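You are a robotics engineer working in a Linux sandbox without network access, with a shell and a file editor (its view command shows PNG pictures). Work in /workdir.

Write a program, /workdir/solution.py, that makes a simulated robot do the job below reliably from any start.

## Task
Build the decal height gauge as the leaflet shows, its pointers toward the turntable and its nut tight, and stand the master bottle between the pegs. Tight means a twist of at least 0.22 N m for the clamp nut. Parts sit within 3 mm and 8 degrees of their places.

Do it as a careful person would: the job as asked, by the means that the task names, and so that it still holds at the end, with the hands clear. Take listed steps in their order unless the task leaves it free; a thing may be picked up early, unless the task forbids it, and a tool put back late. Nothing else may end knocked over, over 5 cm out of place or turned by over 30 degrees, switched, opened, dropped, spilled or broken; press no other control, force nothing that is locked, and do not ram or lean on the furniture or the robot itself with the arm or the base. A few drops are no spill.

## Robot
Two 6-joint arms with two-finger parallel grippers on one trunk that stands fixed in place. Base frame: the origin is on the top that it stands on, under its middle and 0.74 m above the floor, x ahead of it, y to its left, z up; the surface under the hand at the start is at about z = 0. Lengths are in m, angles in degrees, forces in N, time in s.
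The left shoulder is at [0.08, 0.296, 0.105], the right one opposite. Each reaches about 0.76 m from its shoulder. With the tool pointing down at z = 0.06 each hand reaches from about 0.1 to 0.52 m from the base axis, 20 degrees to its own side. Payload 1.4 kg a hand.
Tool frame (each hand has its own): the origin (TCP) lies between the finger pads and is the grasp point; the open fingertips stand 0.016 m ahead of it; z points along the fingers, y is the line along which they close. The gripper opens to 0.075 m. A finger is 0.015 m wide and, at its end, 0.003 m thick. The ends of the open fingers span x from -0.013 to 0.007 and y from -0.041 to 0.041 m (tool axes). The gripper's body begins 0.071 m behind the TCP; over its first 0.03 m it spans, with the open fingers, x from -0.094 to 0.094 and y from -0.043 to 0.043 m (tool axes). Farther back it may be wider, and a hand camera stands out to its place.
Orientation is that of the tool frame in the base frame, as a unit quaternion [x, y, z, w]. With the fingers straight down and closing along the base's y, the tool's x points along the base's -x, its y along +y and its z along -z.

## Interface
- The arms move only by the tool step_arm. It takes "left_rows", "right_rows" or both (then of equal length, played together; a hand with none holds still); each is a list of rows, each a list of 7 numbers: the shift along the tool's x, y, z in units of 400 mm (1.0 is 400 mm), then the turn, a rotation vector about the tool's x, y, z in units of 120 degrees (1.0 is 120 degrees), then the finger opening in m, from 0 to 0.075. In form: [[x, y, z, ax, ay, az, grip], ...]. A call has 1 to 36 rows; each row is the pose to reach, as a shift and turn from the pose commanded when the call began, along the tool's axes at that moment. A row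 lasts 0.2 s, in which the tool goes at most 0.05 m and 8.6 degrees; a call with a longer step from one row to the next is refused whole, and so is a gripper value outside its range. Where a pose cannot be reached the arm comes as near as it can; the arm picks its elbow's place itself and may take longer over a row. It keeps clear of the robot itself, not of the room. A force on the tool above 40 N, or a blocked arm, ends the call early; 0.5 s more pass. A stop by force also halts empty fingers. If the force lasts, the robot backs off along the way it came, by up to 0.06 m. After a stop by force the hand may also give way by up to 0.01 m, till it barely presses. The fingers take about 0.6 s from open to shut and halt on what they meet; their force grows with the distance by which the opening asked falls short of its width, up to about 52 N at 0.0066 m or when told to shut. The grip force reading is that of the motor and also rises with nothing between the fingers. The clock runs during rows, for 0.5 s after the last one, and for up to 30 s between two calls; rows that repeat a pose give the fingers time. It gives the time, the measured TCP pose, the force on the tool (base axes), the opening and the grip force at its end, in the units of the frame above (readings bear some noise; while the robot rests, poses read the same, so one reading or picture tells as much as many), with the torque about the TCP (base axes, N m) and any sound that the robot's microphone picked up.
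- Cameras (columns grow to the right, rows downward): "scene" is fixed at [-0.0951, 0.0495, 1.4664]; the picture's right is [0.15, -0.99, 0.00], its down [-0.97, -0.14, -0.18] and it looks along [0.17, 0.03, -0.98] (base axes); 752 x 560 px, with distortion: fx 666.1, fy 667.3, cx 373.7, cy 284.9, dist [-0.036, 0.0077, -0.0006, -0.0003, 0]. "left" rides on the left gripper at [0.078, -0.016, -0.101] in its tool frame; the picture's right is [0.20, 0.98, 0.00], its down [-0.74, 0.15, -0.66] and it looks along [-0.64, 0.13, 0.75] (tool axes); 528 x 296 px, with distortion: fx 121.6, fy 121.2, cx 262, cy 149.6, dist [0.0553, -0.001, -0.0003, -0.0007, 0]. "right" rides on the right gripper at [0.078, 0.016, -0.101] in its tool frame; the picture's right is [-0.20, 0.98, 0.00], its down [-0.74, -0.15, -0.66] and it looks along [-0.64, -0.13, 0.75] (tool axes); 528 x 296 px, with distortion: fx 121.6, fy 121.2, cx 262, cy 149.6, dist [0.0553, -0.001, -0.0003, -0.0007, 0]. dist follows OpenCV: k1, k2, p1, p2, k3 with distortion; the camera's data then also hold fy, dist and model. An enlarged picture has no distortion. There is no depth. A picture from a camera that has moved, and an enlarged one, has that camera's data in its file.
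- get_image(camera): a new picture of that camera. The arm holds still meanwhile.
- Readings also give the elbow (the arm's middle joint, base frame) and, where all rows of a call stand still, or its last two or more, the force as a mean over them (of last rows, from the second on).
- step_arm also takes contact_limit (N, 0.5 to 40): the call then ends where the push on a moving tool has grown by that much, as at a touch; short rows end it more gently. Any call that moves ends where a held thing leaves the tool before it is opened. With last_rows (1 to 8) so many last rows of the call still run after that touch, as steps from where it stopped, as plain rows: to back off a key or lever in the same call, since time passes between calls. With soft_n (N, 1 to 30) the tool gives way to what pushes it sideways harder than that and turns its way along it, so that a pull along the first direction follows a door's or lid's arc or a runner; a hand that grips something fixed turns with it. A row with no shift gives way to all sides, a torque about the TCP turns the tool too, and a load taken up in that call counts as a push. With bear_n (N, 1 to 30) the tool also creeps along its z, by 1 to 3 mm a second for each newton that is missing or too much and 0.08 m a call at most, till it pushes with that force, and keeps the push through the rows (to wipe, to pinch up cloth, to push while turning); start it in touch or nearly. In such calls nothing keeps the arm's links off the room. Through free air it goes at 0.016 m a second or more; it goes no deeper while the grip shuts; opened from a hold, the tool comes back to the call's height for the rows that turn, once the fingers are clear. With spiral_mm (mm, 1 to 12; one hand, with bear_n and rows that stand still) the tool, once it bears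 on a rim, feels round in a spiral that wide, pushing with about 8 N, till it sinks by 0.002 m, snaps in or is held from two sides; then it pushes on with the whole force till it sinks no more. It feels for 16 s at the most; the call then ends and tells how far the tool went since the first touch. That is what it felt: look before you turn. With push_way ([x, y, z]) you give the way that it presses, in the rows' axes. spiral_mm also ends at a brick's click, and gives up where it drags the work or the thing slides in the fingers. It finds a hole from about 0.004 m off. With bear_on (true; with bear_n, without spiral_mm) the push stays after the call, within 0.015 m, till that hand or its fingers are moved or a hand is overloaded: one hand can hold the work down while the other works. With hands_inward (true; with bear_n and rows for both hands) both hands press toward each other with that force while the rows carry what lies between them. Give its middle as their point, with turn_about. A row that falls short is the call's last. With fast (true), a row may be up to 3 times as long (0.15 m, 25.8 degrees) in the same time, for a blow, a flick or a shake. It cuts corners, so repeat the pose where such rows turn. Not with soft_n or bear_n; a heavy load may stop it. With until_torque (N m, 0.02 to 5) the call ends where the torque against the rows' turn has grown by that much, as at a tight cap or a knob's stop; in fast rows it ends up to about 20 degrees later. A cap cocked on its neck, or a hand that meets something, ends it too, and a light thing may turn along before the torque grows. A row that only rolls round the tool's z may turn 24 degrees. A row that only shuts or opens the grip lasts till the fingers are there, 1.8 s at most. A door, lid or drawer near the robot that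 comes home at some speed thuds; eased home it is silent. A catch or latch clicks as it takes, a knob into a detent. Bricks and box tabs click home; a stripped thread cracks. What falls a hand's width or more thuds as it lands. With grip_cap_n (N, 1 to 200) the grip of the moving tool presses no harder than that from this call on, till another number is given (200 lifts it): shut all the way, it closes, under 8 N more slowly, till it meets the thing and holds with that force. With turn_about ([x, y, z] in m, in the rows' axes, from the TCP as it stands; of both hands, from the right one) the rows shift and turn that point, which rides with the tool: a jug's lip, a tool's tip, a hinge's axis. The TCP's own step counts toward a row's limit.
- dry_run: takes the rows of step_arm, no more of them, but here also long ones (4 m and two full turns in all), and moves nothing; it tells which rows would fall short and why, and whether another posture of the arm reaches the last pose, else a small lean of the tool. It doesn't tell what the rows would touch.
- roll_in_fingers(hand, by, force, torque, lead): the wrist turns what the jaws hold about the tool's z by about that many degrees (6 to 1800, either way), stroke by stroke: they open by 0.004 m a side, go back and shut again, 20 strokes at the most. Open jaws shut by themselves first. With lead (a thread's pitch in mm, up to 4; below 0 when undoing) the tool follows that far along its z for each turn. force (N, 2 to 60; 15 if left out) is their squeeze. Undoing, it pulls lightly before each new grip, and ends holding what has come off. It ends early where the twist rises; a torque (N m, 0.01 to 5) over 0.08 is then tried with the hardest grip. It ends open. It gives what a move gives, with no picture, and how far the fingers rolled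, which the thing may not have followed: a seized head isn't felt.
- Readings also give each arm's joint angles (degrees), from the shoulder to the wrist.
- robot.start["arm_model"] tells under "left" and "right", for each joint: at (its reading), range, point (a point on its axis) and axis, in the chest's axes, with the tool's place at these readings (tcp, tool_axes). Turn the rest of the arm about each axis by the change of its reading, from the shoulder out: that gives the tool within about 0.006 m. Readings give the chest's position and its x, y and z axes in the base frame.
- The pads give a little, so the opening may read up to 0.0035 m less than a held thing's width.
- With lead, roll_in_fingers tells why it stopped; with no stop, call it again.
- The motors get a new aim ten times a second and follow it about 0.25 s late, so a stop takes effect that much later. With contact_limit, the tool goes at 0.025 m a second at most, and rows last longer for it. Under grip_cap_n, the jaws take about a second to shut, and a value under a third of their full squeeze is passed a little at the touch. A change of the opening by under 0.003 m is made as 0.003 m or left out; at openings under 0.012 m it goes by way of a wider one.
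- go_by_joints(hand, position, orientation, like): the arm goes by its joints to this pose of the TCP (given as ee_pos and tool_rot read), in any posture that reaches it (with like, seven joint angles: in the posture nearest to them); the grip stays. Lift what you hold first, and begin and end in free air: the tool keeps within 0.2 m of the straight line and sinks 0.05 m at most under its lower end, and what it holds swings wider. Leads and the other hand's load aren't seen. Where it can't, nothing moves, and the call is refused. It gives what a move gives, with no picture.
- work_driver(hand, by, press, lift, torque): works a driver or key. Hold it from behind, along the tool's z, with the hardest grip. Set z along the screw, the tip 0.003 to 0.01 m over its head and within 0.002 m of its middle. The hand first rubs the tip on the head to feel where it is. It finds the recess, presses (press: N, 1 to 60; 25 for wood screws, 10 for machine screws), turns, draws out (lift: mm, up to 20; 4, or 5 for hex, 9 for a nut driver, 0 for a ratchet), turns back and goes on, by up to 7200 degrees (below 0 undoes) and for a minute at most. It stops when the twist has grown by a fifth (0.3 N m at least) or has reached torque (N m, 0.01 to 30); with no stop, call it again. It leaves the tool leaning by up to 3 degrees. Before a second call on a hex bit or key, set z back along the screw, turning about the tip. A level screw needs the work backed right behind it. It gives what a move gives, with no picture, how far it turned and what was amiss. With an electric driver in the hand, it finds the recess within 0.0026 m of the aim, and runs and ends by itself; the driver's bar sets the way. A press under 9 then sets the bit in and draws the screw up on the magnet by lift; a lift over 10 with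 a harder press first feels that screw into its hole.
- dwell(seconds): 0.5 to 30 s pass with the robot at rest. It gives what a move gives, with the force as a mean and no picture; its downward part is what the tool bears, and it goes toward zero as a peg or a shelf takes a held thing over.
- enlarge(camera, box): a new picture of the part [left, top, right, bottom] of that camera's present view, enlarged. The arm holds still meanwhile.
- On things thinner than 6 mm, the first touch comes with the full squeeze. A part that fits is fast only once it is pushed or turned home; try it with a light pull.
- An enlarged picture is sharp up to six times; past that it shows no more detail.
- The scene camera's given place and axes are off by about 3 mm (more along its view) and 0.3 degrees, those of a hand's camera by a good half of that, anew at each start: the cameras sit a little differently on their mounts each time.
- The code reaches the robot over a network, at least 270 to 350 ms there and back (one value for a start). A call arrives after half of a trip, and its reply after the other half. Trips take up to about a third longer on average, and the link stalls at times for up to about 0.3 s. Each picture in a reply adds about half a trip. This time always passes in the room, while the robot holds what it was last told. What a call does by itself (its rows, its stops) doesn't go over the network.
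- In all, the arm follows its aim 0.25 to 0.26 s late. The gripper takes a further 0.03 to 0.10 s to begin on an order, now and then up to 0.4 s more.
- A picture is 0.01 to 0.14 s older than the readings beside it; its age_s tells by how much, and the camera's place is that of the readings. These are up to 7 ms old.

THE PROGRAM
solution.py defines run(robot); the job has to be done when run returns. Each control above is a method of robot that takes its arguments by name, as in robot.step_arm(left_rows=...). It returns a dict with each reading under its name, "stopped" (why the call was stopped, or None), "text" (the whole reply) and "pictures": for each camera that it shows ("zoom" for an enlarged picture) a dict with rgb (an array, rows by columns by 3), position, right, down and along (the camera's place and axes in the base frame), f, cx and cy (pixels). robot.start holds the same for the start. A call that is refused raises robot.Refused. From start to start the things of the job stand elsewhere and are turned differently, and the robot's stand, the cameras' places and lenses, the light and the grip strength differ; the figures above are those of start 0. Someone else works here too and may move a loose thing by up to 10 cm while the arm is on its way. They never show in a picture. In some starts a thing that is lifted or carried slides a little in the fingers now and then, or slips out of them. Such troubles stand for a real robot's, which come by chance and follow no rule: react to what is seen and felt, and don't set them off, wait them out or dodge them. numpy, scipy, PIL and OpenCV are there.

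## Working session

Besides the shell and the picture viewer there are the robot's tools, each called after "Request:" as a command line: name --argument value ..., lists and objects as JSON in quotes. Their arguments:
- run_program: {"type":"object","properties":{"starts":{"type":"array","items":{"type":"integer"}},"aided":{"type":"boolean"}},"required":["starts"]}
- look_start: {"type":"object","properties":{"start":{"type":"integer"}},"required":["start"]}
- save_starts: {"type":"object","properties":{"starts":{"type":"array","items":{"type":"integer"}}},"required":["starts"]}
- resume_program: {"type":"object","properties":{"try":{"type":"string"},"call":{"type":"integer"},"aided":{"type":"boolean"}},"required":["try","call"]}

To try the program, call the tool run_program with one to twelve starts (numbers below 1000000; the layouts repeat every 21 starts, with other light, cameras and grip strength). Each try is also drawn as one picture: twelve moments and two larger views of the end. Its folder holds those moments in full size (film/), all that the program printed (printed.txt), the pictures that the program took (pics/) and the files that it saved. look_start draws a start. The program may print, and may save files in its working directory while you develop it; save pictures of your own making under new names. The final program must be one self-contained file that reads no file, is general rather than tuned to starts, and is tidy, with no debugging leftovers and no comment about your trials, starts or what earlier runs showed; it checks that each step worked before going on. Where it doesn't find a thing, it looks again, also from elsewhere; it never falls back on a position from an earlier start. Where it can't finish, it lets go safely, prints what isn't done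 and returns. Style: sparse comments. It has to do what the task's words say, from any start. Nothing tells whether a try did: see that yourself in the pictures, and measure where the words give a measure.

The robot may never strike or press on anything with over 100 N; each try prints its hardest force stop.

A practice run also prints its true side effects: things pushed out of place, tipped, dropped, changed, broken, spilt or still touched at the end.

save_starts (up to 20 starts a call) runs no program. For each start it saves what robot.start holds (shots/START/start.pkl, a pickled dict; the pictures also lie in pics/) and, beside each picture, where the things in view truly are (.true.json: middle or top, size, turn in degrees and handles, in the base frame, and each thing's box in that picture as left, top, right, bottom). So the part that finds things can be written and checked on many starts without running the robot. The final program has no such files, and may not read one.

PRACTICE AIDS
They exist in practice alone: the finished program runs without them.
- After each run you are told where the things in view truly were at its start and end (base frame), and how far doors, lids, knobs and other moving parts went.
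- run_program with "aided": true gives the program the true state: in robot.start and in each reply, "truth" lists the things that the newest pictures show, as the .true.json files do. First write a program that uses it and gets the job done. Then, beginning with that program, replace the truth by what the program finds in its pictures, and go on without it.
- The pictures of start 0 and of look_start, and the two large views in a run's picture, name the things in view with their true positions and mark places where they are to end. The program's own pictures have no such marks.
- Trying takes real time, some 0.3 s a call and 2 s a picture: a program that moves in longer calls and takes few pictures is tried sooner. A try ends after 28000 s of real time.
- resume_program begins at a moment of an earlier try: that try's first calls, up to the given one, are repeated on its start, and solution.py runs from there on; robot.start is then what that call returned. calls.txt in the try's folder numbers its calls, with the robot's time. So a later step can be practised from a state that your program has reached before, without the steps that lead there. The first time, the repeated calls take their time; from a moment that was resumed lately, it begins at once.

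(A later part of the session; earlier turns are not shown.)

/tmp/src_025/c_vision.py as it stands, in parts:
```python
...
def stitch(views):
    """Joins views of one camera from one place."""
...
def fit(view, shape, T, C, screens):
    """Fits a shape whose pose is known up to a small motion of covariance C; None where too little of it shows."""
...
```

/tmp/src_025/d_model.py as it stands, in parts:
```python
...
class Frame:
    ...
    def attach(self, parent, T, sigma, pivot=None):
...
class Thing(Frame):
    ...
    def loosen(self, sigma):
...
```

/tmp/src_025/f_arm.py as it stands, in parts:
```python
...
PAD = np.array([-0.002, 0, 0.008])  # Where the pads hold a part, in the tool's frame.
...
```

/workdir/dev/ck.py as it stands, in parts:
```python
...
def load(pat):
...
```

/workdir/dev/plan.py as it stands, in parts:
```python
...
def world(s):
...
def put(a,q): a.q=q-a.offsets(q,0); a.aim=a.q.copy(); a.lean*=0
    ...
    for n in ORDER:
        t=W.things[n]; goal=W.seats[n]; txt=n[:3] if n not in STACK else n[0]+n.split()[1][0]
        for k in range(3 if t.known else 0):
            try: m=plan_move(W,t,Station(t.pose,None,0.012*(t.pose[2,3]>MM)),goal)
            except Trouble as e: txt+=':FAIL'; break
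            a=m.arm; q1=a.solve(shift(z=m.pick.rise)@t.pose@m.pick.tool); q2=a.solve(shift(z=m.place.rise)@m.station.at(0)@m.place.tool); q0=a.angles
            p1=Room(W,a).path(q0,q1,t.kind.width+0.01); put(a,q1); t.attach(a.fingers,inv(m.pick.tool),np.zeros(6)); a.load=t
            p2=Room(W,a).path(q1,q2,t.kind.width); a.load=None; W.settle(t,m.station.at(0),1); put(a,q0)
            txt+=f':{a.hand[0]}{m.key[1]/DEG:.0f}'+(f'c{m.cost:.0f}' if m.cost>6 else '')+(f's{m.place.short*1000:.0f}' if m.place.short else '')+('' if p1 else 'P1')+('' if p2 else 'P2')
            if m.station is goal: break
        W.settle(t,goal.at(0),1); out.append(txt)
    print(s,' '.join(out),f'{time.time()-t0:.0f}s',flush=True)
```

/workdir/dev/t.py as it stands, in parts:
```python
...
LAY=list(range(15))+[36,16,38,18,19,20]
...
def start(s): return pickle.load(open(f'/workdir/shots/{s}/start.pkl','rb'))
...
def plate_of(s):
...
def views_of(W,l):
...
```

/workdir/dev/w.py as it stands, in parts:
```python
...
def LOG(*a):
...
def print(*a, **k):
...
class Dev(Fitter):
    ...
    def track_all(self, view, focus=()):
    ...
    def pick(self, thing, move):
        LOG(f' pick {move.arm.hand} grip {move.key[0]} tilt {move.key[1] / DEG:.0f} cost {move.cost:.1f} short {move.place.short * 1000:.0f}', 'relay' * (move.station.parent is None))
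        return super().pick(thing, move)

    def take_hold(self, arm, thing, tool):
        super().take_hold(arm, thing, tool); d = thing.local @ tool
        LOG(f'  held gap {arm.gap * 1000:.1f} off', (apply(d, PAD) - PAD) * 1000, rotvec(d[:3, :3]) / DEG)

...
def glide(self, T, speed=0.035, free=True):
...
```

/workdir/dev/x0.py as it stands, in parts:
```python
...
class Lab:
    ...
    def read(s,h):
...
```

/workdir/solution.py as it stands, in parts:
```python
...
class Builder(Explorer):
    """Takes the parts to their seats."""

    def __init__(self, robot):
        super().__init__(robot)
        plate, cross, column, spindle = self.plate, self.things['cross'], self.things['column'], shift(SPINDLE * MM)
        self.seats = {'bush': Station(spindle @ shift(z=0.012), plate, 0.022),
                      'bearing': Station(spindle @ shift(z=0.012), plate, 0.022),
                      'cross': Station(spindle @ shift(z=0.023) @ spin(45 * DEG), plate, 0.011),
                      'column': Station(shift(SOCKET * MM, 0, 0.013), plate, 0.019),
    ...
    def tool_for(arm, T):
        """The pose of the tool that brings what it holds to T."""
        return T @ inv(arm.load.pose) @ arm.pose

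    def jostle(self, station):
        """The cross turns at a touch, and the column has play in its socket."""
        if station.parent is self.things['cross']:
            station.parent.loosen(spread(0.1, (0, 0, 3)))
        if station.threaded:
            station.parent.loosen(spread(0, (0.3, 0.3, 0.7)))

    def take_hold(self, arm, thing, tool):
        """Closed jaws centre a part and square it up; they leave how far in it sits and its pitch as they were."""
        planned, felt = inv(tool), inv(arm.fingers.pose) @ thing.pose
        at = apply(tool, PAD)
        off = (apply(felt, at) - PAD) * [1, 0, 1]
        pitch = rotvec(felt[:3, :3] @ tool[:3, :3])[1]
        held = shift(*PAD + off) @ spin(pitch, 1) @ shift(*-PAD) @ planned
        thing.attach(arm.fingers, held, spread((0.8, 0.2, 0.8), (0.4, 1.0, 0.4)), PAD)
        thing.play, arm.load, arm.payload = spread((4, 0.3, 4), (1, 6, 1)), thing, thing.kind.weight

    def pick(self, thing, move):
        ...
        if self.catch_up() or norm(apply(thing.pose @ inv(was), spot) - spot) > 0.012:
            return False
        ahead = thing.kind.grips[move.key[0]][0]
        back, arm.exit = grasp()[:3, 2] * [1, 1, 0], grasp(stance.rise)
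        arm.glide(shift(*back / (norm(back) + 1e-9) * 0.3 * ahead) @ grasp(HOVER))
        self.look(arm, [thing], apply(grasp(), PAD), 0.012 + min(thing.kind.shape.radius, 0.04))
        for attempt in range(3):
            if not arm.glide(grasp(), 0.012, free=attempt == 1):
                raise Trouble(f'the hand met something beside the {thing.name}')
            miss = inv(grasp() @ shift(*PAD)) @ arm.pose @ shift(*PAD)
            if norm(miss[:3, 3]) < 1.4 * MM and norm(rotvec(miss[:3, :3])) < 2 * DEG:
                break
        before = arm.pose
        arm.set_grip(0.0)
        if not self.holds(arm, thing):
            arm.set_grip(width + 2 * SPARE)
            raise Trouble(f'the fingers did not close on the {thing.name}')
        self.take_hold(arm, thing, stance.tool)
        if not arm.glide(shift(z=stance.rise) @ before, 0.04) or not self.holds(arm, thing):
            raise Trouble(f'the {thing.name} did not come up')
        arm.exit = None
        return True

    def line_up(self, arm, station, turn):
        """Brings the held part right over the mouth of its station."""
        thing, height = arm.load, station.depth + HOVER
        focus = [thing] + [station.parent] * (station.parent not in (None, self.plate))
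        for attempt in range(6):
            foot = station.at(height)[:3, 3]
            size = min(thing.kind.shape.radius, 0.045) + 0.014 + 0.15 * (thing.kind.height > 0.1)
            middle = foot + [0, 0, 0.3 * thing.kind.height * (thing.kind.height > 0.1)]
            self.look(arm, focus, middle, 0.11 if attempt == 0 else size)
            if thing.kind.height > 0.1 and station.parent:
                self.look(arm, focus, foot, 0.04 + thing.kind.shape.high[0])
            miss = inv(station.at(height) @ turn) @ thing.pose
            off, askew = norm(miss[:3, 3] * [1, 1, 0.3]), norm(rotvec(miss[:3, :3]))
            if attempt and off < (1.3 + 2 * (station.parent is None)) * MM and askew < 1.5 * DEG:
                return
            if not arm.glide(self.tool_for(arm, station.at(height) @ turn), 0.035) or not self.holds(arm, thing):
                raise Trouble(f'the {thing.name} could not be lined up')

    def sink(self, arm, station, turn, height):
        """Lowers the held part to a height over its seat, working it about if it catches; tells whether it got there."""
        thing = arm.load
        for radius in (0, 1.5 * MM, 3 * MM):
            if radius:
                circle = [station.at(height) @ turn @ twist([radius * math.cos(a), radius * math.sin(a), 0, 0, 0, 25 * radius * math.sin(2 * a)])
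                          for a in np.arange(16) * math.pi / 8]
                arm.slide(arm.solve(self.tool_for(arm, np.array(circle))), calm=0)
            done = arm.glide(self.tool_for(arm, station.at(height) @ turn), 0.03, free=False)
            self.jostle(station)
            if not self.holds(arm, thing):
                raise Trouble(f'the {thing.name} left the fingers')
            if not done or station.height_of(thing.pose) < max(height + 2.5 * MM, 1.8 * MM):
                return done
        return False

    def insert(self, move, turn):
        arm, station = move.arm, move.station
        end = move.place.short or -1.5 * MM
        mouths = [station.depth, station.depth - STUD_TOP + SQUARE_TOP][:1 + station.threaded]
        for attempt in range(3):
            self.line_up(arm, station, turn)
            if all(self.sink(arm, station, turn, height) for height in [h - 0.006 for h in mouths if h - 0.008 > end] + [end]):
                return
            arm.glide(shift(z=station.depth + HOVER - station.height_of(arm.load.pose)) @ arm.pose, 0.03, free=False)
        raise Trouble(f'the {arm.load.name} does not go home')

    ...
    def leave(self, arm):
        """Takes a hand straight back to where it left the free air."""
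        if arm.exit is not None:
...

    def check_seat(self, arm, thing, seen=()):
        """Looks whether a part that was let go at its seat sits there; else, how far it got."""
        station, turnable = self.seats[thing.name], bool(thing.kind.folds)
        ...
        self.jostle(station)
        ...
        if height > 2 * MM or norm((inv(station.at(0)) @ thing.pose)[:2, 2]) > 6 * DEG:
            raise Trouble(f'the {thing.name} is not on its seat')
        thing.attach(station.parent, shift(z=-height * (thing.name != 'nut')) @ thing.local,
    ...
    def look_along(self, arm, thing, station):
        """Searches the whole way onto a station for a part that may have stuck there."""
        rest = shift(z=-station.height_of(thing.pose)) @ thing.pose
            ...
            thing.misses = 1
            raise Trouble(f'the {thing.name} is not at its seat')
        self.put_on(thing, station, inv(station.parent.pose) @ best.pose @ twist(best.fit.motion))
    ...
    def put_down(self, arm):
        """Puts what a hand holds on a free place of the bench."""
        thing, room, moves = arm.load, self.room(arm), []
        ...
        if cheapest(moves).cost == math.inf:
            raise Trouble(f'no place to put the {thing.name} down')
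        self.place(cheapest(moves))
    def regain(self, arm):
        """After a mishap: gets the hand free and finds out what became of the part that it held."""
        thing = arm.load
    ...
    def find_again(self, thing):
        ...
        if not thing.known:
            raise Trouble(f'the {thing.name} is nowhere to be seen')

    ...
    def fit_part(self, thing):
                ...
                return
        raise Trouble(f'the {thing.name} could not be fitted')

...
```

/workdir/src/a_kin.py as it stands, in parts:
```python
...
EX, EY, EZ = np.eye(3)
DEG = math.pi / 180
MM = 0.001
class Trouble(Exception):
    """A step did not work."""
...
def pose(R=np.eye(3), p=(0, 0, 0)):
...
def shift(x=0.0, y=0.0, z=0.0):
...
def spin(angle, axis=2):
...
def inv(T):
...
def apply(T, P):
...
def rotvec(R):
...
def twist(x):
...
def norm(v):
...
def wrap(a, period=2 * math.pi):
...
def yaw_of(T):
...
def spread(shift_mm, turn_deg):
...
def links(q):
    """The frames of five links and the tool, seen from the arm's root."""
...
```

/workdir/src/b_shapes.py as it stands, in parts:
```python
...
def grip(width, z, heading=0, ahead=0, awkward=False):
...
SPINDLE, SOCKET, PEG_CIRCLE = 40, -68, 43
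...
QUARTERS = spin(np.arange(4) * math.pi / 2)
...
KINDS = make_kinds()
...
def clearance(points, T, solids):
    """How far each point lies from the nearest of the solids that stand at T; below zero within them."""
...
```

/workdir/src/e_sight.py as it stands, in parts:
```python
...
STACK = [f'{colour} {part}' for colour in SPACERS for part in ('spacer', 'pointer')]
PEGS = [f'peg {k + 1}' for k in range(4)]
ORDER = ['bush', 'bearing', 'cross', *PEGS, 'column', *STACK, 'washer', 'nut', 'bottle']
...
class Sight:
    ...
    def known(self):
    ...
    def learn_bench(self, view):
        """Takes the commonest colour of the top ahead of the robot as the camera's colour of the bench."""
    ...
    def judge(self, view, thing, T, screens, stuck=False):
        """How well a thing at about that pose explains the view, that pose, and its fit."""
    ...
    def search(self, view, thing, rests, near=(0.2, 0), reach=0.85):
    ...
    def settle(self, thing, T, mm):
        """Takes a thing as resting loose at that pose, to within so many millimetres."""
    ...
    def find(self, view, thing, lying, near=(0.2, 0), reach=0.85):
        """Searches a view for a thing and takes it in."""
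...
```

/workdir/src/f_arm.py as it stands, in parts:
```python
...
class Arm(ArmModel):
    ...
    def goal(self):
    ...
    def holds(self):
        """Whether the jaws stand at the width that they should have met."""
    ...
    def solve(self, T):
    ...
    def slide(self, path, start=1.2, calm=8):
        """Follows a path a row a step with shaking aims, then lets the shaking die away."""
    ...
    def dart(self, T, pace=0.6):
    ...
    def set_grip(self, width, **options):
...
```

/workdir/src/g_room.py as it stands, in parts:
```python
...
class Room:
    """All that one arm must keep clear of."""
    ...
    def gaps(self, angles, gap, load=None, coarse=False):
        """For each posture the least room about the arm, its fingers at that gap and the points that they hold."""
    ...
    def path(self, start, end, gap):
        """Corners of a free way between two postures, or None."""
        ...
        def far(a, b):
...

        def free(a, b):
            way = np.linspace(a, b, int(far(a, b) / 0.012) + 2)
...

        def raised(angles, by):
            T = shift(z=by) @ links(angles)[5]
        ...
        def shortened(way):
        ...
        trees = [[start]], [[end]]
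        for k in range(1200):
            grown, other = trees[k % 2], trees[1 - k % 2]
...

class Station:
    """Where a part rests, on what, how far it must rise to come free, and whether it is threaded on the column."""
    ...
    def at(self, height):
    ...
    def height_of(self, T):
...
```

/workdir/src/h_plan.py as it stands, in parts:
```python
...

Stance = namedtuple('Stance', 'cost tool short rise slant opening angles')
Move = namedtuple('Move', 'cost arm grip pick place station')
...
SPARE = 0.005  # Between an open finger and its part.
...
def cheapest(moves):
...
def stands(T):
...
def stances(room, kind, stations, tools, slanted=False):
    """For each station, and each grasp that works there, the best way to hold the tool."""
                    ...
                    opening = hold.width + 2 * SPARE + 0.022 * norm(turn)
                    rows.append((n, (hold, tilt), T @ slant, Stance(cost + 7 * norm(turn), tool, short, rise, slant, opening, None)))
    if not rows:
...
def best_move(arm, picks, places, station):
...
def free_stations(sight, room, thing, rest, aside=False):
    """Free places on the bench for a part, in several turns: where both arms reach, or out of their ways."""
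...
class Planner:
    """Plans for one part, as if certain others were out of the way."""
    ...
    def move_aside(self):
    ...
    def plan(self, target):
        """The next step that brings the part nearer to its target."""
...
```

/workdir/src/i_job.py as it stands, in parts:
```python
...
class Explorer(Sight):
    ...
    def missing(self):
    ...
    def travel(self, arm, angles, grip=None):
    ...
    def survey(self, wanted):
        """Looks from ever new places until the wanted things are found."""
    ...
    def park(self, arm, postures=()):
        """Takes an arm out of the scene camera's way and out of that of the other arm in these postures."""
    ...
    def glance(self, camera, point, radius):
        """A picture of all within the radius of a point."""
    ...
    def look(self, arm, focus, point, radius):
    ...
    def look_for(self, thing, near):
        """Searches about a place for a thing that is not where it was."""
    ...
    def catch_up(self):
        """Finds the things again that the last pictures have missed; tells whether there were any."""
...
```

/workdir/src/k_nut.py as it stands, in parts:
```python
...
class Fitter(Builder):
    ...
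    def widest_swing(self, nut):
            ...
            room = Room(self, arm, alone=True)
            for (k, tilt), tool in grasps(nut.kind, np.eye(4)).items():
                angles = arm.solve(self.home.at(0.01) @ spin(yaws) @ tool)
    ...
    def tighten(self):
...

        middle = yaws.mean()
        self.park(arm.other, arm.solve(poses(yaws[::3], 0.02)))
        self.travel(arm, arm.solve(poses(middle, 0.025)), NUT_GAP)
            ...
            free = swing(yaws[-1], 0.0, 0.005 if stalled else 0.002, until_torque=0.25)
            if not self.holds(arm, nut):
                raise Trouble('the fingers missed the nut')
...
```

```bash
cd /workdir; cat > src/j_build.py <<'E'
from i_job import *
# ---
STUD_TOP, SQUARE_TOP = 0.206, 0.179  # Above the column's foot.
THREAD = 0.007  # Where the nut meets the thread, above its home.
HOVER = 0.004


class Builder(Explorer):
    """Takes the parts to their seats."""

    def __init__(self, robot):
        super().__init__(robot)
        plate, cross, column, spindle = self.plate, self.things['cross'], self.things['column'], shift(SPINDLE * MM)
        self.seats = {'bush': Station(spindle @ shift(z=0.012), plate, 0.022),
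                      'bearing': Station(spindle @ shift(z=0.012), plate, 0.022),
                      'cross': Station(spindle @ shift(z=0.023) @ spin(45 * DEG), plate, 0.011),
                      'column': Station(shift(SOCKET * MM, 0, 0.013), plate, 0.019),
                      'bottle': Station(shift(z=0.014), cross, 0.016)}
        for name, turn in zip(PEGS, QUARTERS):
            self.seats[name] = Station(turn @ shift(PEG_CIRCLE * MM, 0, 0.003), cross, 0.011)
        z = 0.024
        for name in STACK + ['washer']:
            self.seats[name] = Station(shift(z=z), column, STUD_TOP - z, True)
            z += KINDS[name].height
        self.home, self.tight = Station(shift(z=z), column), False
        self.seats['nut'] = Station(shift(z=z + THREAD), column, STUD_TOP - z - THREAD, True)

    @staticmethod
    def tool_for(arm, T):
        """The pose of the tool that brings what it holds to T."""
        return T @ inv(arm.load.pose) @ arm.pose

    def jostle(self, station):
        """The cross turns at a touch, and the column has play in its socket."""
        if station.parent is self.things['cross']:
            station.parent.loosen(spread(0.1, (0, 0, 3)))
        if station.threaded:
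            station.parent.loosen(spread(0, (0.3, 0.3, 0.7)))

    def still_there(self, arm, thing, spot):
        """Looks from a hand that has come over a part whether its plan for that spot still holds."""
        was = thing.pose
        seen = [self.look(arm, [thing], spot, radius)[0] for radius in (0.1, 0.02 + min(thing.kind.shape.radius, 0.04))]
        thing.misses = int(not any(seen))
        return not self.catch_up() and norm(apply(thing.pose @ inv(was), spot) - spot) < 0.012

    @staticmethod
    def take_hold(arm, thing, stance):
        """Closed jaws centre a part and square it up; they leave how far in it sits and its pitch as they were."""
        felt = inv(arm.fingers.pose) @ thing.pose @ stance.tool
        off, pitch = (apply(felt, PAD) - PAD) * [1, 0, 1], rotvec(felt[:3, :3])[1]
        doubt = 1 + 6 * norm(rotvec(stance.slant[:3, :3]))
        thing.attach(arm.fingers, shift(*PAD + off) @ spin(pitch, 1) @ shift(*-PAD) @ inv(stance.tool),
                     spread((0.8 * doubt, 0.2, 0.8 * doubt), (0.4, doubt, 0.4)), PAD)
        thing.play, arm.load, arm.payload = spread((4, 0.3, 4), (1, 6, 1)), thing, thing.kind.weight

    def pick(self, thing, move):
        """Takes a part up; False if it turns out to be elsewhere."""
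        arm, stance = move.arm, move.pick

        def grasp(height=0.0):
            return shift(z=height) @ thing.pose @ stance.tool @ stance.slant @ inv(arm.fingers.local)

        self.travel(arm, arm.solve(grasp(stance.rise)), stance.opening)
        if not self.still_there(arm, thing, apply(grasp(), PAD)):
            return False
        ahead, arm.exit, arm.span = grasp()[:3, 2] * [1, 1, 0], grasp(stance.rise), move.grip.width
        arm.glide(shift(*ahead / (norm(ahead) + 1e-9) * max(move.grip.ahead, -0.004)) @ grasp(HOVER))
        self.look(arm, [thing], apply(grasp(), PAD), 0.012 + min(thing.kind.shape.radius, 0.04))
        for attempt in range(3):
            if not arm.glide(grasp(), 0.012, free=attempt == 1):
                raise Trouble(f'the hand met something beside the {thing.name}')
            miss = inv(grasp() @ shift(*PAD)) @ arm.pose @ shift(*PAD)
            if norm(miss[:3, 3]) < 1.4 * MM and norm(rotvec(miss[:3, :3])) < 2 * DEG:
                break
        before = arm.pose
        arm.set_grip(0.0)
        if not arm.holds:
            arm.set_grip(stance.opening)
            thing.loosen(thing.play)
            raise Trouble(f'the fingers did not close on the {thing.name}')
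        self.take_hold(arm, thing, stance)
        if not arm.glide(shift(z=stance.rise) @ before, 0.04) or not arm.holds:
            raise Trouble(f'the {thing.name} did not come up')
        arm.exit = None
        return True

    def draw_near(self, thing, pull):
        """Pulls a part that no hand can grip where it is."""
        arm = pull.arm

        def tool(height, way=0.0):
            return shift(*thing.pose[:3, 3] + way + height * EZ) @ pull.tool @ inv(arm.fingers.local)

        self.travel(arm, arm.solve(tool(0.025)), 0.0)
        if not self.still_there(arm, thing, thing.middle):
            return
        arm.exit = tool(0.025)
        for attempt in range(2):
            arm.glide(tool(0.009))
            self.look(arm, [thing], thing.middle, 0.04)
        arm.glide(tool(-MM), 0.012, free=False)
        arm.glide(tool(-MM, pull.way), 0.025, free=False)
        gone = (arm.pose - tool(0.0))[:3, 3] * [1, 1, 0]
        arm.exit = tool(0.025, gone)
        self.settle(thing, shift(*gone) @ thing.pose, 30)
        self.leave(arm)
        self.look_for(thing, thing.middle)

    def line_up(self, arm, station, turn):
        """Brings the held part right over the mouth of its station."""
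        thing, height = arm.load, station.depth + HOVER
        focus = [thing] + [station.parent] * (station.parent not in (None, self.plate))
        for attempt in range(6):
            foot = station.at(height)[:3, 3]
            size = min(thing.kind.shape.radius, 0.045) + 0.014 + 0.15 * (thing.kind.height > 0.1)
            middle = foot + [0, 0, 0.3 * thing.kind.height * (thing.kind.height > 0.1)]
            self.look(arm, focus, middle, 0.11 if attempt == 0 else size)
            if thing.kind.height > 0.1 and station.parent:
                self.look(arm, focus, foot, 0.04 + thing.kind.shape.high[0])
            miss = inv(station.at(height) @ turn) @ thing.pose
            off, askew = norm(miss[:3, 3] * [1, 1, 0.3]), norm(rotvec(miss[:3, :3]))
            if attempt and off < (1.3 + 2 * (station.parent is None)) * MM and askew < 1.5 * DEG:
                return
            if not arm.glide(self.tool_for(arm, station.at(height) @ turn), 0.035) or not arm.holds:
                raise Trouble(f'the {thing.name} could not be lined up')

    def sink(self, arm, station, turn, height):
        """Lowers the held part to a height over its seat, working it about if it catches; tells whether it got there."""
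        thing = arm.load
        for radius in (0, 1.5 * MM, 3 * MM):
            if radius:
                circle = [twist([radius * math.cos(a), radius * math.sin(a), 0, 0, 0, 25 * radius * math.sin(2 * a)])
                          for a in np.arange(16) * math.pi / 8]
                arm.slide(arm.solve(self.tool_for(arm, station.at(height) @ turn @ np.array(circle))), calm=0)
            done = arm.glide(self.tool_for(arm, station.at(height) @ turn), 0.03, free=False)
            self.jostle(station)
            if not arm.holds:
                raise Trouble(f'the {thing.name} left the fingers')
            if not done or station.height_of(thing.pose) < max(height + 2.5 * MM, 4 * MM):
                return done
        return False

    def insert(self, move, turn):
        arm, station = move.arm, move.station
        end = move.place.short or -1.5 * MM
        mouths = [station.depth, station.depth - STUD_TOP + SQUARE_TOP][:1 + station.threaded]
        for attempt in range(3):
            self.line_up(arm, station, turn)
            if all(self.sink(arm, station, turn, height) for height in [h - 0.006 for h in mouths if h - 0.008 > end] + [end]):
                return
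            arm.glide(shift(z=station.depth + HOVER - station.height_of(arm.load.pose)) @ arm.pose, 0.03, free=False)
        raise Trouble(f'the {arm.load.name} does not go home')

    def square_cross(self, arm):
        """Turns the cross back to its bearing by the peg that a hand still holds in it."""
        cross, seat = self.things['cross'], self.seats['cross'].at(0)
        for attempt in range(2):
            seen = self.look(arm, [cross], cross.middle, 0.065)[0]
            error = yaw_of(inv(seat) @ cross.pose)
            if not seen or abs(error) < 2.2 * DEG:
                return
            arm.glide(seat @ spin(-error) @ inv(seat) @ arm.aimed_pose, 0.01, free=False)
            cross.attach(self.plate, cross.local @ spin(-error), spread((0.3, 0.3, 0.15), (0.2, 0.2, 2)))

    def release(self, move, turn):
        arm, station, thing = move.arm, move.station, move.arm.load
        T = thing.pose
        arm.set_grip(move.place.opening)
        arm.load, arm.payload = None, 0.0
        if station.parent:
            self.put_on(thing, station, station.local)
        else:
            self.settle(thing, shift(*(T - station.local @ turn)[:2, 3]) @ station.local @ turn, 2)

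    @staticmethod
    def put_on(thing, station, local):
        turnable = bool(thing.kind.folds)
        thing.attach(station.parent, local, spread((0.5, 0.5, 2), (0.7, 0.7, 1.2 * turnable)))
        thing.known, thing.misses, thing.play = True, 0, spread((1, 1, 6), (3, 3, 5 * turnable))

    def leave(self, arm):
        """Takes a hand straight back to where it left the free air."""
        if arm.exit is not None:
            way_out, arm.exit = arm.exit, None
            arm.glide(way_out, free=False) if arm.load else arm.dart(way_out, 0.4)

    def check_seat(self, arm, thing, seen=()):
        """Looks whether a part that was let go at its seat sits there; else, how far it got."""
        station, turnable = self.seats[thing.name], bool(thing.kind.folds)
        size = min(thing.kind.shape.radius, 0.05) + 0.02
        self.jostle(station)
        if not any([*seen, *self.look(arm, [thing], station.at(0.01)[:3, 3], size)]):
            self.look_along(arm, thing, station)
        height = station.height_of(thing.pose)
        if height > 3 * MM or norm((inv(station.at(0)) @ thing.pose)[:2, 2]) > 6 * DEG:
            raise Trouble(f'the {thing.name} is not on its seat')
        thing.attach(station.parent, shift(z=-height * (thing.name != 'nut')) @ thing.local,
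                     spread((0.3, 0.3, 0.15), (0.2, 0.2, 0.8 * turnable)))
        thing.placed, thing.play = True, spread(0.3, (0.5, 0.5, 4 * turnable))

    def look_along(self, arm, thing, station):
        """Searches the whole way onto a station for a part that may have stuck there."""
        rest = shift(z=-station.height_of(thing.pose)) @ thing.pose
        view = self.glance(arm.camera, station.at(station.depth / 2)[:3, 3], 0.03 + station.depth / 2 + thing.kind.height)
        thing.known = False
        self.track_all(view)
        screens = self.screens(view, thing)
        best = max((self.judge(view, thing, shift(z=z) @ rest, screens, True) for z in np.arange(0, station.depth + 0.004, 0.004)),
                   key=lambda sighting: sighting.score)
        if best.score < 0.4:
            self.settle(thing, rest, 30)
            thing.misses = 1
            raise Trouble(f'the {thing.name} is not at its seat')
        self.put_on(thing, station, inv(station.parent.pose) @ best.pose @ twist(best.fit.motion))

    def place(self, move):
        arm, station, thing = move.arm, move.station, move.arm.load
        turn = move.place.tool @ inv(move.pick.tool)
        aside = self.plate.pose[:3, 0] * 0.02 * (station is self.seats['bottle'])
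        self.travel(arm, arm.solve(self.tool_for(arm, shift(*aside) @ station.at(move.place.rise) @ turn)))
        try:
            self.insert(move, turn)
            if thing.name in PEGS and station.parent:
                self.square_cross(arm)
        finally:
            arm.exit = shift(z=move.place.rise - station.height_of(thing.pose)) @ arm.pose
        self.release(move, turn)
        seen = self.look(arm, [thing], station.at(0.01)[:3, 3], min(thing.kind.shape.radius, 0.05) + 0.02)
        self.leave(arm)
        if station.parent:
            self.check_seat(arm, thing, seen)

    def put_down(self, arm):
        """Puts what a hand holds on a free place of the bench."""
        thing, room, moves = arm.load, self.room(arm), []
        key, held = (grip(arm.span / MM, 0), 0), Stance(0.0, inv(thing.local))
        for rest in thing.kind.rests:
            stations = free_stations(self, room, thing, rest)
            for station, places in zip(stations, stances(room, thing.kind, stations, {key: held.tool})):
                move = best_move(arm, {key: held}, places, station)
                moves.append(move._replace(cost=move.cost + 5 * (not stands(rest))))
        if cheapest(moves).cost == math.inf:
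            raise Trouble(f'no place to put the {thing.name} down')
        self.place(cheapest(moves))

    def regain(self, arm):
        """After a mishap: gets the hand free and finds out what became of the part that it held."""
        thing = arm.load
        if thing is None or arm.holds:
            return self.leave(arm)
        station, T = self.seats[thing.name], thing.pose
        arm.load, arm.payload = None, 0.0
        arm.set_grip(arm.span + 2 * SPARE)
        self.settle(thing, T, 30)
        thing.misses = 1
        self.leave(arm)
        if (station.parent.placed or station.parent is self.plate) and norm((T - station.at(0))[:2, 3]) < 0.008:
            self.put_on(thing, station, station.local)
            self.check_seat(arm, thing)

    def find_again(self, thing):
        """Makes sure that a part, and all that stands tall and loose, is where it is believed to be."""
        self.catch_up()
        for other in self.known():
            if other is thing or other.name in ('bottle', 'column') and not other.placed:
                self.track_all(self.glance(self.scene, other.middle, 0.2))
        self.catch_up()
        self.survey([other for other in self.missing() if other is thing or other.kind.height > 0.03])
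        if not thing.known:
            raise Trouble(f'the {thing.name} is nowhere to be seen')

    def source_of(self, thing):
        T, seat = thing.pose, self.seats[thing.name]
        if thing.parent:
            return Station(T, None, max(seat.depth - seat.height_of(T), 0.0), seat.threaded)
        depths = [fixture.kind.height - T[2, 3] for fixture in map(self.things.get, ('rack', 'holder'))
                  if fixture.known and clearance(T[:3, 3] + MM * EZ, fixture.pose, fixture.kind.solids) < 0]
        return Station(T, None, max(depths, default=0.0))

    def next_step(self, thing):
        """The part to handle next for the sake of this one, and how: itself, or one that is in its way."""
        source, seat = self.source_of(thing), self.seats[thing.name]
        step = Planner(self, thing, source).plan(seat)
        near = [other for other in self.known() if other.name in ORDER and other.parent is None and other is not thing
                and min(norm((other.middle - T[:3, 3])[:2]) for T in (thing.pose, seat.at(0))) < 0.08 + 1.2 * other.kind.height]
        near.sort(key=lambda other: -other.kind.height)
        for count, other in enumerate(near if step.cost > 12 else (), 1):
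            if Planner(self, thing, source, near[:count]).plan(seat).cost < step.cost - 5:
                aside = Planner(self, other, self.source_of(other)).move_aside()
                if aside.cost < 10:
                    return other, aside
        if step.cost == math.inf:
            raise Trouble(f'no hand can take the {thing.name} to its seat')
        return thing, step

    def advance(self, thing):
        self.find_again(thing)
        part, step = self.next_step(thing)
        arm, pulls = step.arm, isinstance(step, Pull)
        postures = [step.angles] if pulls else np.linspace(step.pick.angles, step.place.angles, 4)
        self.park(arm.other, postures)
        arm.shunned.append(postures[0])
        if pulls:
            return self.draw_near(part, step)
        if self.pick(part, step):
            arm.shunned[-1] = postures[-1]
            self.place(step)
        arm.shunned.pop()

    def fit_part(self, thing):
        mishap = False
        for arm in self.arms:
            arm.shunned = []
        for attempt in range(16):
            try:
                for arm in self.arms if mishap else ():
                    self.regain(arm)
                    if arm.load:
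                        self.put_down(arm)
                mishap = False
                if not thing.placed:
                    self.advance(thing)
            except Trouble as trouble:
                print(trouble)
                mishap = True
            if thing.placed:
                return
        raise Trouble(f'the {thing.name} could not be fitted')
E
python - <<'E'
p='/workdir/src/h_plan.py'; s=open(p).read()
s=s.replace("Stance = namedtuple('Stance', 'cost tool short rise slant opening angles')","Stance = namedtuple('Stance', 'cost tool short rise slant opening angles', defaults=[None] * 5)")
s=s.replace("Stance(cost + 7 * norm(turn), tool, short, rise, slant, opening, None)","Stance(cost + 7 * norm(turn), tool, short, rise, slant, opening)")
open(p,'w').write(s)
p='/workdir/src/k_nut.py'; s=open(p).read()
s=s.replace("for (k, tilt), tool in grasps","for (hold, tilt), tool in grasps").replace("if not self.holds(arm, nut):","if not arm.holds:")
s=s.replace("        middle = yaws.mean()\n","        middle, arm.span = yaws.mean(), nut.kind.grips[0].width\n")
open(p,'w').write(s)
p='/workdir/dev/w.py'; s=open(p).read()
s=s.replace("""LOG(f' pick {move.arm.hand} grip {move.key[0]} tilt {move.key[1] / DEG:.0f} cost""","""LOG(f' pick {thing.name} {move.arm.hand} grip {thing.kind.grips.index(move.grip)} tilt {math.acos(-(thing.pose @ move.pick.tool)[2, 2]) / DEG:.0f} slant {norm(rotvec(move.pick.slant[:3, :3])) / DEG:.0f} cost""")
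s=s.replace("""    def take_hold(self, arm, thing, tool):
        super().take_hold(arm, thing, tool); d = thing.local @ tool""","""    def draw_near(self, thing, pull):
        LOG(f' pull {thing.name} {pull.arm.hand} cost {pull.cost:.1f}', pull.way * 1000); return super().draw_near(thing, pull)

    def next_step(self, thing):
        t0 = time.process_time()
        try: return super().next_step(thing)
        finally: LOG(f'  planned in {time.process_time() - t0:.1f}s')

    def take_hold(self, arm, thing, stance):
        super().take_hold(arm, thing, stance); d = thing.local @ stance.tool""")
open(p,'w').write(s)
p='/workdir/dev/plan.py'; s=open(p).read()
i=s.index("        t=W.things[n]; goal"); j=s.index("        W.settle(t,goal.at(0),1)")
s=s[:i]+'''        t=W.things[n]; goal=W.seats[n]; txt=n[:3] if n not in STACK else n[0]+n.split()[1][0]
        for k in range(6 if t.known else 0):
            t1=time.time()
            try: p,m=W.next_step(t)
            except Trouble as e: txt+=f':FAIL({time.time()-t1:.0f}s)'; break
            a=m.arm; q0=a.angles; slow=f'({time.time()-t1:.0f}s)'*(time.time()-t1>5)
            if isinstance(m,Pull):
                p1=Room(W,a).path(q0,a.solve(shift(*p.pose[:3,3]+0.025*EZ)@m.tool),0)
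                txt+=f':PULL{a.hand[0]}{norm(m.way)*1000:.0f}c{m.cost:.0f}'+('' if p1 else 'P1')+slow; W.settle(p,shift(*m.way)@p.pose,1); continue
            q1=a.solve(shift(z=m.pick.rise)@p.pose@m.pick.tool@m.pick.slant); q2=a.solve(shift(z=m.place.rise)@m.station.at(0)@m.place.tool)
            tilt=math.acos(np.clip(-(p.pose@m.pick.tool)[2,2],-1,1))/DEG; sl=norm(rotvec(m.pick.slant[:3,:3]))/DEG
            p1=Room(W,a).path(q0,q1,m.pick.opening); put(a,q1); p.attach(a.fingers,inv(m.pick.tool),np.zeros(6)); a.load=p
            p2=Room(W,a).path(q1,q2,m.grip.width); a.load=None; W.settle(p,m.station.at(0),1); put(a,q0)
            txt+=':'+(f'[{p.name}]' if p is not t else '')+f'{a.hand[0]}{tilt:.0f}'+'A'*m.grip.awkward+(f'S{sl:.0f}' if sl else '')+(f'c{m.cost:.0f}' if m.cost>6 else '')+(f's{m.place.short*1000:.0f}' if m.place.short else '')+('' if p1 else 'P1')+('' if p2 else 'P2')+slow
            if m.station is goal: break
'''+s[j:]
s=s.replace("W.settle(t,goal.at(0),1); out.append(txt)","W.put_on(t,goal,goal.local); t.placed=True; out.append(txt)")
open(p,'w').write(s)
E
cd dev; export OMP_NUM_THREADS=1; (timeout 560 python plan.py 2 6 3 5 8 0 1 4 7 9 12 > /tmp/p1.txt 2>&1 &  timeout 560 python plan.py 10 20 11 18 13 14 36 16 38 19 > /tmp/p2.txt 2>&1; wait); cat /tmp/p1.txt /tmp/p2.txt
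```

```text
2 bus:l20 bea:l10 cro:[bottle]l61:PULLl100c12:l42 peg:l54 peg:l47 peg:l42 peg:l35 col:r47 ys:r47s83 yp:l28Ac8s79 gs:l35s65 gp:l28Ac7s39 os:l54 op:l0:r45 ps:l28 pp:l28Ac7 was:l35 nut:l35 bot:l45 12s
6 bus:l20 bea:PULLl100c12:l47 cro:PULLl100c13:l42 peg:l54 peg:l47 peg:l42 peg:l28 col:r51 ys:l28s103 yp:l35Ac7s71 gs:l35s65 gp:l35Ac6s31 os:l47 op:l0:r47 ps:r47 pp:r47 was:l42 nut:l35 bot:l45 12s
3 bus:l42 bea:l20 cro:l42A peg:l54 peg:l42 peg:l35 peg:l35 col:l35 ys:r47s83 yp:r42c6s74 gs:l35s65 gp:l28Ac8s39 os:r54 op:l0:r47 ps:l28 pp:l28A was:l35 nut:l35 bot:l47 11s
5 bus:r10 bea:l10 cro:r10 peg:l54P1P2 peg:l54 peg:l10 peg:l10 col:r54 ys:r42s90 yp:PULLr65c12:l47S28c9s67 gs:r47s50 gp:PULLl100c13:l45Ac12:r47s27 os:l54 op:r12c8:r47 ps:r47 pp:r47Ac12:r47 was:l42 nut:l47 bot:l42 31s
8 bus:l0 bea:l0 cro:l10 peg:l0 peg:l0 peg:l10 peg:l0 col:l3:r47 ys:l35s98 yp:r0c7:r47s67 gs:r47s50 gp:r47s27 os:r51 op:r10:r47 ps:l35 pp:r0:r47 was:l35 nut:l42 bot:r90 20s
0 bus:l10 bea:l10 cro:l10 peg:l10 peg:l10 peg:l10 peg:l20 col:l42 ys:r47s83 yp:r47s67 gs:l35s65 gp:r47s27 os:l47 op:r47 ps:l35 pp:r47 was:l28 nut:l35 bot 7s
1 bus:l10 bea:l10 cro:l10 peg:l10 peg:l10 peg:l10 peg:l10 col:r57 ys:l35s98 yp:r47c6s67 gs:l47s50 gp:r47s27 os:l35s13 op:r47 ps:l45 pp:r47 was nut:l35 bot:l45 7s
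4 bus:l47 bea:l10 cro:l10 peg:l54 peg:l47 peg:l42 peg:l35 col:l45 ys:r47s83 yp:l35Ac7s71 gs:l35s65 gp:l35Ac9s31 os:l47 op:l0:r47 ps:l28 pp:r0:r47 was:l35 nut:l35 bot:l57 11s
7 bus:r47 bea:r10 cro:r10 peg:l20 peg:l28 peg:l35 peg:l35 col:r35 ys:r35c6s98 yp:r0c10:r35Ac7s71 gs:r35s65 gp:r35Ac6s31 os:r35s13 op:r0c7:r35A ps:r35 pp:r35A was nut bot:l54 8s
9 bus:l10 bea cro:l10 peg:l10 peg:l10 peg:l10 peg:l10 col:l35 ys:l35s98 yp:l35Ac8s71 gs:r47s50 gp:r45s30 os:l47 op:r47 ps:l35 pp:r47 was:l28 nut:l35 bot 5s
12 bus:r10 bea:r10 cro:r10 peg:l20 peg:l28 peg:r35 peg:l28 col:l66 ys:r35s98 yp:r0c10:r35Ac7s71 gs:r35s65 gp:r35As31 os:r35s13 op:r0c7:r35A ps:r35 pp:r10c7:r35A was:r35 nut:r35 bot:r42 10s
10 bus:l47 bea:[bottle]l57:l47 cro:l35 peg:l61S33c8(7s) peg:l47 peg:l42 peg:l35 col:l21:l15 ys:r47s83 yp:l35Ac7s71 gs:l35s65 gp:l35As31 os:r54 op:l28A ps:r47 pp:l28A was:l28 nut:l35 bot:l54 25s
20 bus bea:l45 cro:l28 peg:l54 peg:l47 peg:l42 peg:[column]l45:l47 col:l42 ys:l35s98 yp:l35Ac7s71 gs:r47s50 gp:l35Ac6s31 os:r54 op:l0:r47 ps:l28 pp:l28A was:l28 nut:l35 bot:l51 10s
11 bus:r47 bea:l28 cro:r10 peg:l20 peg:l28 peg:l35 peg:l28 col:l78A ys:r35s98 yp:r35Ac7s71 gs:r35s65 gp:r35As31 os:r35s13 op:r0c7:r35A ps:r35 pp:r35A was:r35 nut:r35 bot 7s
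18 bus:r47 bea:r10 cro:l10 peg:r20 peg:l20 peg:r45 peg:l0 col:r35 ys:r35s98 yp:r35Ac7s71 gs:r35s65 gp:r10c6:l47s27 os:r47 op:r0:l47 ps:l45 pp:r12c6:l47 was:r35 nut bot:r35 15s
13 bus:l0 bea:l10 cro:l10 peg:l10 peg:l10 peg:l10 peg:l10 col:l35 ys:l35s98 yp:r47c6s67 gs:l35s65 gp:r47s27 os:l47 op:r47 ps:l35 pp:r47 was:l35 nut:l35 bot:l35 9s
14 bus:l10 bea:l35 cro:l10 peg:l10 peg:l10 peg:l20 peg:l20 col:l35 ys:l35s98 yp:r47s67 gs:l35s65 gp:r47s27 os:l47 op:r47 ps:r47 pp:l0c6:r47 was:l28 nut:l35 bot:l35 10s
36 bus:l10 bea:l28 cro:l10 peg:l10 peg:l10 peg:l10 peg:l0 col:l42 ys:l35s98 yp:r0c10:r47c7s67 gs:r47s50 gp:r47s27 os:l47 op:r47 ps:l42 pp:r0c7:r47 was:l35 nut:l35 bot:l35 11s
16 bus:l28 bea:l28 cro:r10 peg:l20 peg:l28 peg:r28 peg:l28 col:r35 ys:r35s98 yp:r0c10:r35Ac7s71 gs:r35s65 gp:r0c8:r35As31 os:r35s13 op:r28A ps:r35 pp:r35A was:r28 nut:r35 bot:r45 8s
38 bus:l10 bea:l10 cro:l20 peg:l10 peg:l10 peg:l10 peg:l10 col:r61 ys:l35s98 yp:l35Ac7s71 gs:l35s65 gp:r47s27 os:l35s13 op:r47 ps:l35 pp:r47 was:l35 nut:l35 bot:l35 7s
19 bus:r42 bea:r20 cro:l35 peg:l20 peg:l28 peg:l35 peg:l28 col:r47 ys:r35s98 yp:r24c11:r35Ac7s71 gs:r35s65 gp:r35Ac6s31 os:r35s13 op:r28A ps:r35 pp:r35A was:r35 nut:r35 bot:r35 10s
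```

```bash
cd /workdir/dev; export OMP_NUM_THREADS=1; cat > q_.py <<'E'
from t import *
for s in LAY:
    W=Builder(types.SimpleNamespace(start=start(s))); l=load(s); V=views_of(W,l); w=stitch(V[:9]); W.learn_bench(w); P=plate_of(s); t=W.plate
    best=W.search(w,t,t.kind.rests[:1])
    if best.score:
        other=W.judge(w,t,best.pose@spin(math.pi),W.screens(w,t))
        e=lambda T: (round(wrap(yaw_of(T)-yaw_of(P))/DEG), round(norm((T-P)[:2,3])*1000))
        print(s, f'{best.score:.2f}',e(best.pose), f'{other.score:.2f}', 'share',round(best.fit.share,2), W.find(w,t,0), e(t.pose) if t.known else '')
    else: print(s,'none')
E
python q_.py; head -12 ../runs/025_start1/log.txt | cut -c1-200
```

```text
0 0.78 (-2, 3) 0.64 share 0.91 True (0, 3)
1 0.76 (-2, 11) 0.59 share 0.72 True (0, 9)
2 0.23 (7, 32) 0.22 share 0.67 False 
3 0.77 (-1, 4) 0.63 share 0.73 True (0, 4)
4 0.78 (3, 10) 0.64 share 0.66 True (0, 4)
5 0.77 (0, 7) 0.65 share 1.0 True (0, 5)
6 0.07 (20, 426) 0.00 share 0.75 False 
7 0.76 (-2, 2) 0.64 share 0.99 True (0, 2)
8 0.79 (2, 1) 0.65 share 0.91 True (0, 5)
9 0.67 (-2, 3) 0.53 share 0.79 True (0, 2)
10 0.16 (167, 413) 0.00 share 1.0 False 
11 0.26 (174, 38) 0.21 share 0.53 False 
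12 0.82 (2, 9) 0.68 share 1.0 True (0, 7)
13 0.82 (-2, 3) 0.69 share 1.0 True (0, 2)
14 0.77 (-2, 3) 0.65 share 0.98 True (0, 3)
36 0.75 (2, 3) 0.63 share 1.0 True (0, 4)
16 0.62 (-2, 2) 0.45 share 0.66 True (0, 6)
38 0.84 (-2, 2) 0.70 share 1.0 True (0, 3)
18 0.75 (1, 5) 0.62 share 0.66 True (0, 5)
19 0.67 (-2, 7) 0.59 share 0.64 True (0, 4)
20 0.75 (-1, 11) 0.60 share 0.72 True (0, 11)
   9    0.0     see scene z2.6   0.0s
  18    0.0     see left z2.7   0.0s
  27    0.0     see right z2.7   0.0s
  40   25.1     see scene z2.6   0.0s
  40   25.1     found plate [290.6 235.2  -0. ] up 1.0
  40   25.1     found leaflet [511.   97.3  -0.3] up 1.0
  40   25.1     found bottle [521.  454.2  -0. ] up 1.0
  40   25.1     found rack [373.9 543.4  -0. ] up 1.0
  40   25.1     found holder [413.9  83.8   0. ] up 1.0
  40   25.1     found yellow pointer [234.4 -15.4  -0. ] up 1.0
  40   25.1     found green pointer [ 331.7 -118.1   -0. ] up 1.0
  40   25.1     found orange pointer [237.7  42.5   0. ] up 1.0
```

```bash
cd /workdir/dev; export OMP_NUM_THREADS=1; cat > q2_.py <<'E'
from plan import *
W=world(5); W.missing=lambda:[]
W.travel=lambda a,q,grip=None: put(a,q)
for a in W.arms: W.park(a)
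for n in ORDER[:3]:
    t=W.things[n]; W.put_on(t,W.seats[n],W.seats[n].local); t.placed=True
for n in PEGS: print(n,W.things[n].pose[:3,3]*1000,W.things[n].pose[2,2])
print([(t.name,(t.middle*1000).round()) for t in W.known() if norm(t.middle-W.things['peg 1'].middle)<0.2])
p,m=W.next_step(W.things['peg 1']); a=m.arm
q1=a.solve(shift(z=m.pick.rise)@p.pose@m.pick.tool@m.pick.slant)
print(m.cost,m.pick.angles/DEG,q1/DEG,a.angles/DEG, a.other.angles/DEG)
r=Room(W,a); print(r.gaps(np.array([a.angles,q1]),m.pick.opening), Room(W,a,alone=True).gaps(np.array([a.angles,q1]),m.pick.opening))
E
python q2_.py
```

```text
peg 1 [-3. 80.  3.] 1.0
peg 2 [42. 80.  3.] 1.0
peg 3 [87. 80.  3.] 1.0
peg 4 [177.  -7.   0.] 1.0
[('rack', array([61., 77.,  7.])), ('peg 1', array([-3., 80., 16.])), ('peg 2', array([42., 80., 16.])), ('peg 3', array([87., 80., 16.])), ('peg 4', array([177.,  -7.,  14.]))]
4.5259068112937735 [-136.52   -7.38   51.89   47.58   53.97  -92.58] [-136.52  -11.07   47.02   56.14   53.97  -92.58] [  1.31  19.3  -28.72  20.03   0.     0.  ] [ -2.36 -16.9   16.28  74.45   0.     0.  ]
[0.06 0.01] [0.06 0.01]
```

```bash
cd /workdir/dev; export OMP_NUM_THREADS=1; cat >> q2_.py <<'E'
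for M in (0.018,0.012,0.008):
    Room.MARGIN=M; t0=time.time(); pth=r.path(a.angles,q1,m.pick.opening); print(M,time.time()-t0, None if pth is None else np.array(pth)/DEG)
qs=np.array([np.array([s,*rest])*DEG for rest in ([-40,30,85,0,0],[-50,10,80,0,0],[-60,20,80,0,0],[-70,0,60,0,0],[-45,-30,60,0,0],[-30,-60,0,0,0]) for s in (-60,-90,-110,-136,-150)])
print(r.gaps(qs,0.024).reshape(6,-1)*1000); print((a.root.pose@links(qs[::5]))[:,5,:3,3])
E
python q2_.py
```

```text
peg 1 [-3. 80.  3.] 1.0
peg 2 [42. 80.  3.] 1.0
peg 3 [87. 80.  3.] 1.0
peg 4 [177.  -7.   0.] 1.0
[('rack', array([61., 77.,  7.])), ('peg 1', array([-3., 80., 16.])), ('peg 2', array([42., 80., 16.])), ('peg 3', array([87., 80., 16.])), ('peg 4', array([177.,  -7.,  14.]))]
4.5259068112937735 [-136.52   -7.38   51.89   47.58   53.97  -92.58] [-136.52  -11.07   47.02   56.14   53.97  -92.58] [  1.31  19.3  -28.72  20.03   0.     0.  ] [ -2.36 -16.9   16.28  74.45   0.     0.  ]
[0.06 0.01] [0.06 0.01]
0.018 2.6110007762908936 None
0.012 2.7103826999664307 None
0.008 2.816359043121338 None
[[ -70.71  -90.96  -82.07  -45.54  -16.45]
 [-110.86 -137.71 -125.92  -77.49  -46.43]
 [-133.68 -164.1  -150.74  -95.87  -67.17]
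 [-173.78 -210.47 -194.36 -128.17  -75.48]
 [-123.74 -152.6  -139.93  -87.86  -46.42]
 [-130.65 -162.31 -148.4   -91.3   -45.84]]
[[ 0.11  0.21  0.17]
 [ 0.12  0.19  0.29]
 [ 0.11  0.22  0.25]
 [ 0.08  0.26  0.44]
 [ 0.1   0.23  0.56]
 [-0.    0.41  0.82]]
```

```bash
cd /workdir; python - <<'E'
p='/workdir/src/g_room.py'; s=open(p).read()
i=s.index("        def free(a, b):"); j=s.index("        def raised(")
s=s[:i]+'''        def free_part(a, b):
            """The postures on the straight way from a to b, up to the first that is too tight."""
            way = np.linspace(a, b, int(far(a, b) / 0.012) + 2)
            for first in range(1, len(way), 12):
                part = way[first:first + 12]
                need = np.minimum((tight + 0.12 * far(part[:, None], ends)).min(1), self.MARGIN)
                blocked = self.gaps(part, gap, load, True) < need
                if blocked.any():
                    return way[:first + blocked.argmax()]
            return way

        def free(a, b):
            return np.allclose(free_part(a, b)[-1], b)

        def grow(tree, aim):
            branch = tree[far(np.array([way[-1] for way in tree]), aim).argmin()]
            way = free_part(branch[-1], aim)
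            if len(way) > 2 or np.allclose(way[-1], aim):
                tree += [branch + [posture] for posture in way[:0:-8][::-1]]
                return tree[-1]
            return None

'''+s[j:]
i=s.index("        for k in range(1200):"); j=s.index("class Station")
s=s[:i]+'''        for k in range(3000):
            own, other = trees[k % 2], trees[1 - k % 2]
            near = own[dice.integers(len(own))][-1] if k % 3 else start + (end - start) * dice.uniform()
            aim = np.clip(near + dice.normal(0, 0.3 if k % 3 else 0.6, 6), arm.low + 5 * DEG, arm.high - 5 * DEG)
            branch = grow(own, aim)
            meeting = branch and grow(other, branch[-1])
            if meeting and np.allclose(meeting[-1], branch[-1]):
                return shortened((branch + meeting[-2::-1])[::-1 if k % 2 else 1])
        return None


'''+s[j:]
open(p,'w').write(s)
E
cd dev; export OMP_NUM_THREADS=1; sed -i '/^qs=/,$d' q2_.py; python q2_.py | tail -32
```

```text
peg 1 [-3. 80.  3.] 1.0
peg 2 [42. 80.  3.] 1.0
peg 3 [87. 80.  3.] 1.0
peg 4 [177.  -7.   0.] 1.0
[('rack', array([61., 77.,  7.])), ('peg 1', array([-3., 80., 16.])), ('peg 2', array([42., 80., 16.])), ('peg 3', array([87., 80., 16.])), ('peg 4', array([177.,  -7.,  14.]))]
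4.5259068112937735 [-136.52   -7.38   51.89   47.58   53.97  -92.58] [-136.52  -11.07   47.02   56.14   53.97  -92.58] [  1.31  19.3  -28.72  20.03   0.     0.  ] [ -2.36 -16.9   16.28  74.45   0.     0.  ]
[0.06 0.01] [0.06 0.01]
0.018 5.684723138809204 [[   1.31   19.3   -28.72   20.03    0.      0.  ]
 [ -87.81  -13.28   18.21   40.76   48.83  -59.67]
 [ -75.22   -3.16   37.88   73.93   50.99  -81.72]
 [ -92.74  -12.7    49.45   75.34   50.95  -78.38]
 [-104.87  -13.34   52.08   80.61   64.72 -106.55]
 [-114.56  -12.13   50.76   81.3    75.   -111.  ]
 [-136.52  -11.07   47.02   56.14   53.97  -92.58]]
0.012 3.504427671432495 [[   1.31   19.3   -28.72   20.03    0.      0.  ]
 [-130.74  -11.49  -40.62   50.89   39.46  -26.65]
 [-163.27  -19.1   -18.08   55.72   40.73  -50.84]
 [-136.26  -18.38   35.17   81.3    56.95  -91.66]
 [-136.52  -11.07   47.02   56.14   53.97  -92.58]]
0.008 2.98333740234375 [[   1.31   19.3   -28.72   20.03    0.      0.  ]
 [-133.76  -13.66  -41.05   48.48   39.38  -21.38]
 [-166.5   -20.64  -20.38   59.84   56.86  -75.67]
 [-161.02  -28.13    4.41   63.46   75.    -56.55]
 [-135.91  -19.77   57.22   71.46   59.49 -106.65]
 [-136.52  -11.07   47.02   56.14   53.97  -92.58]]
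```

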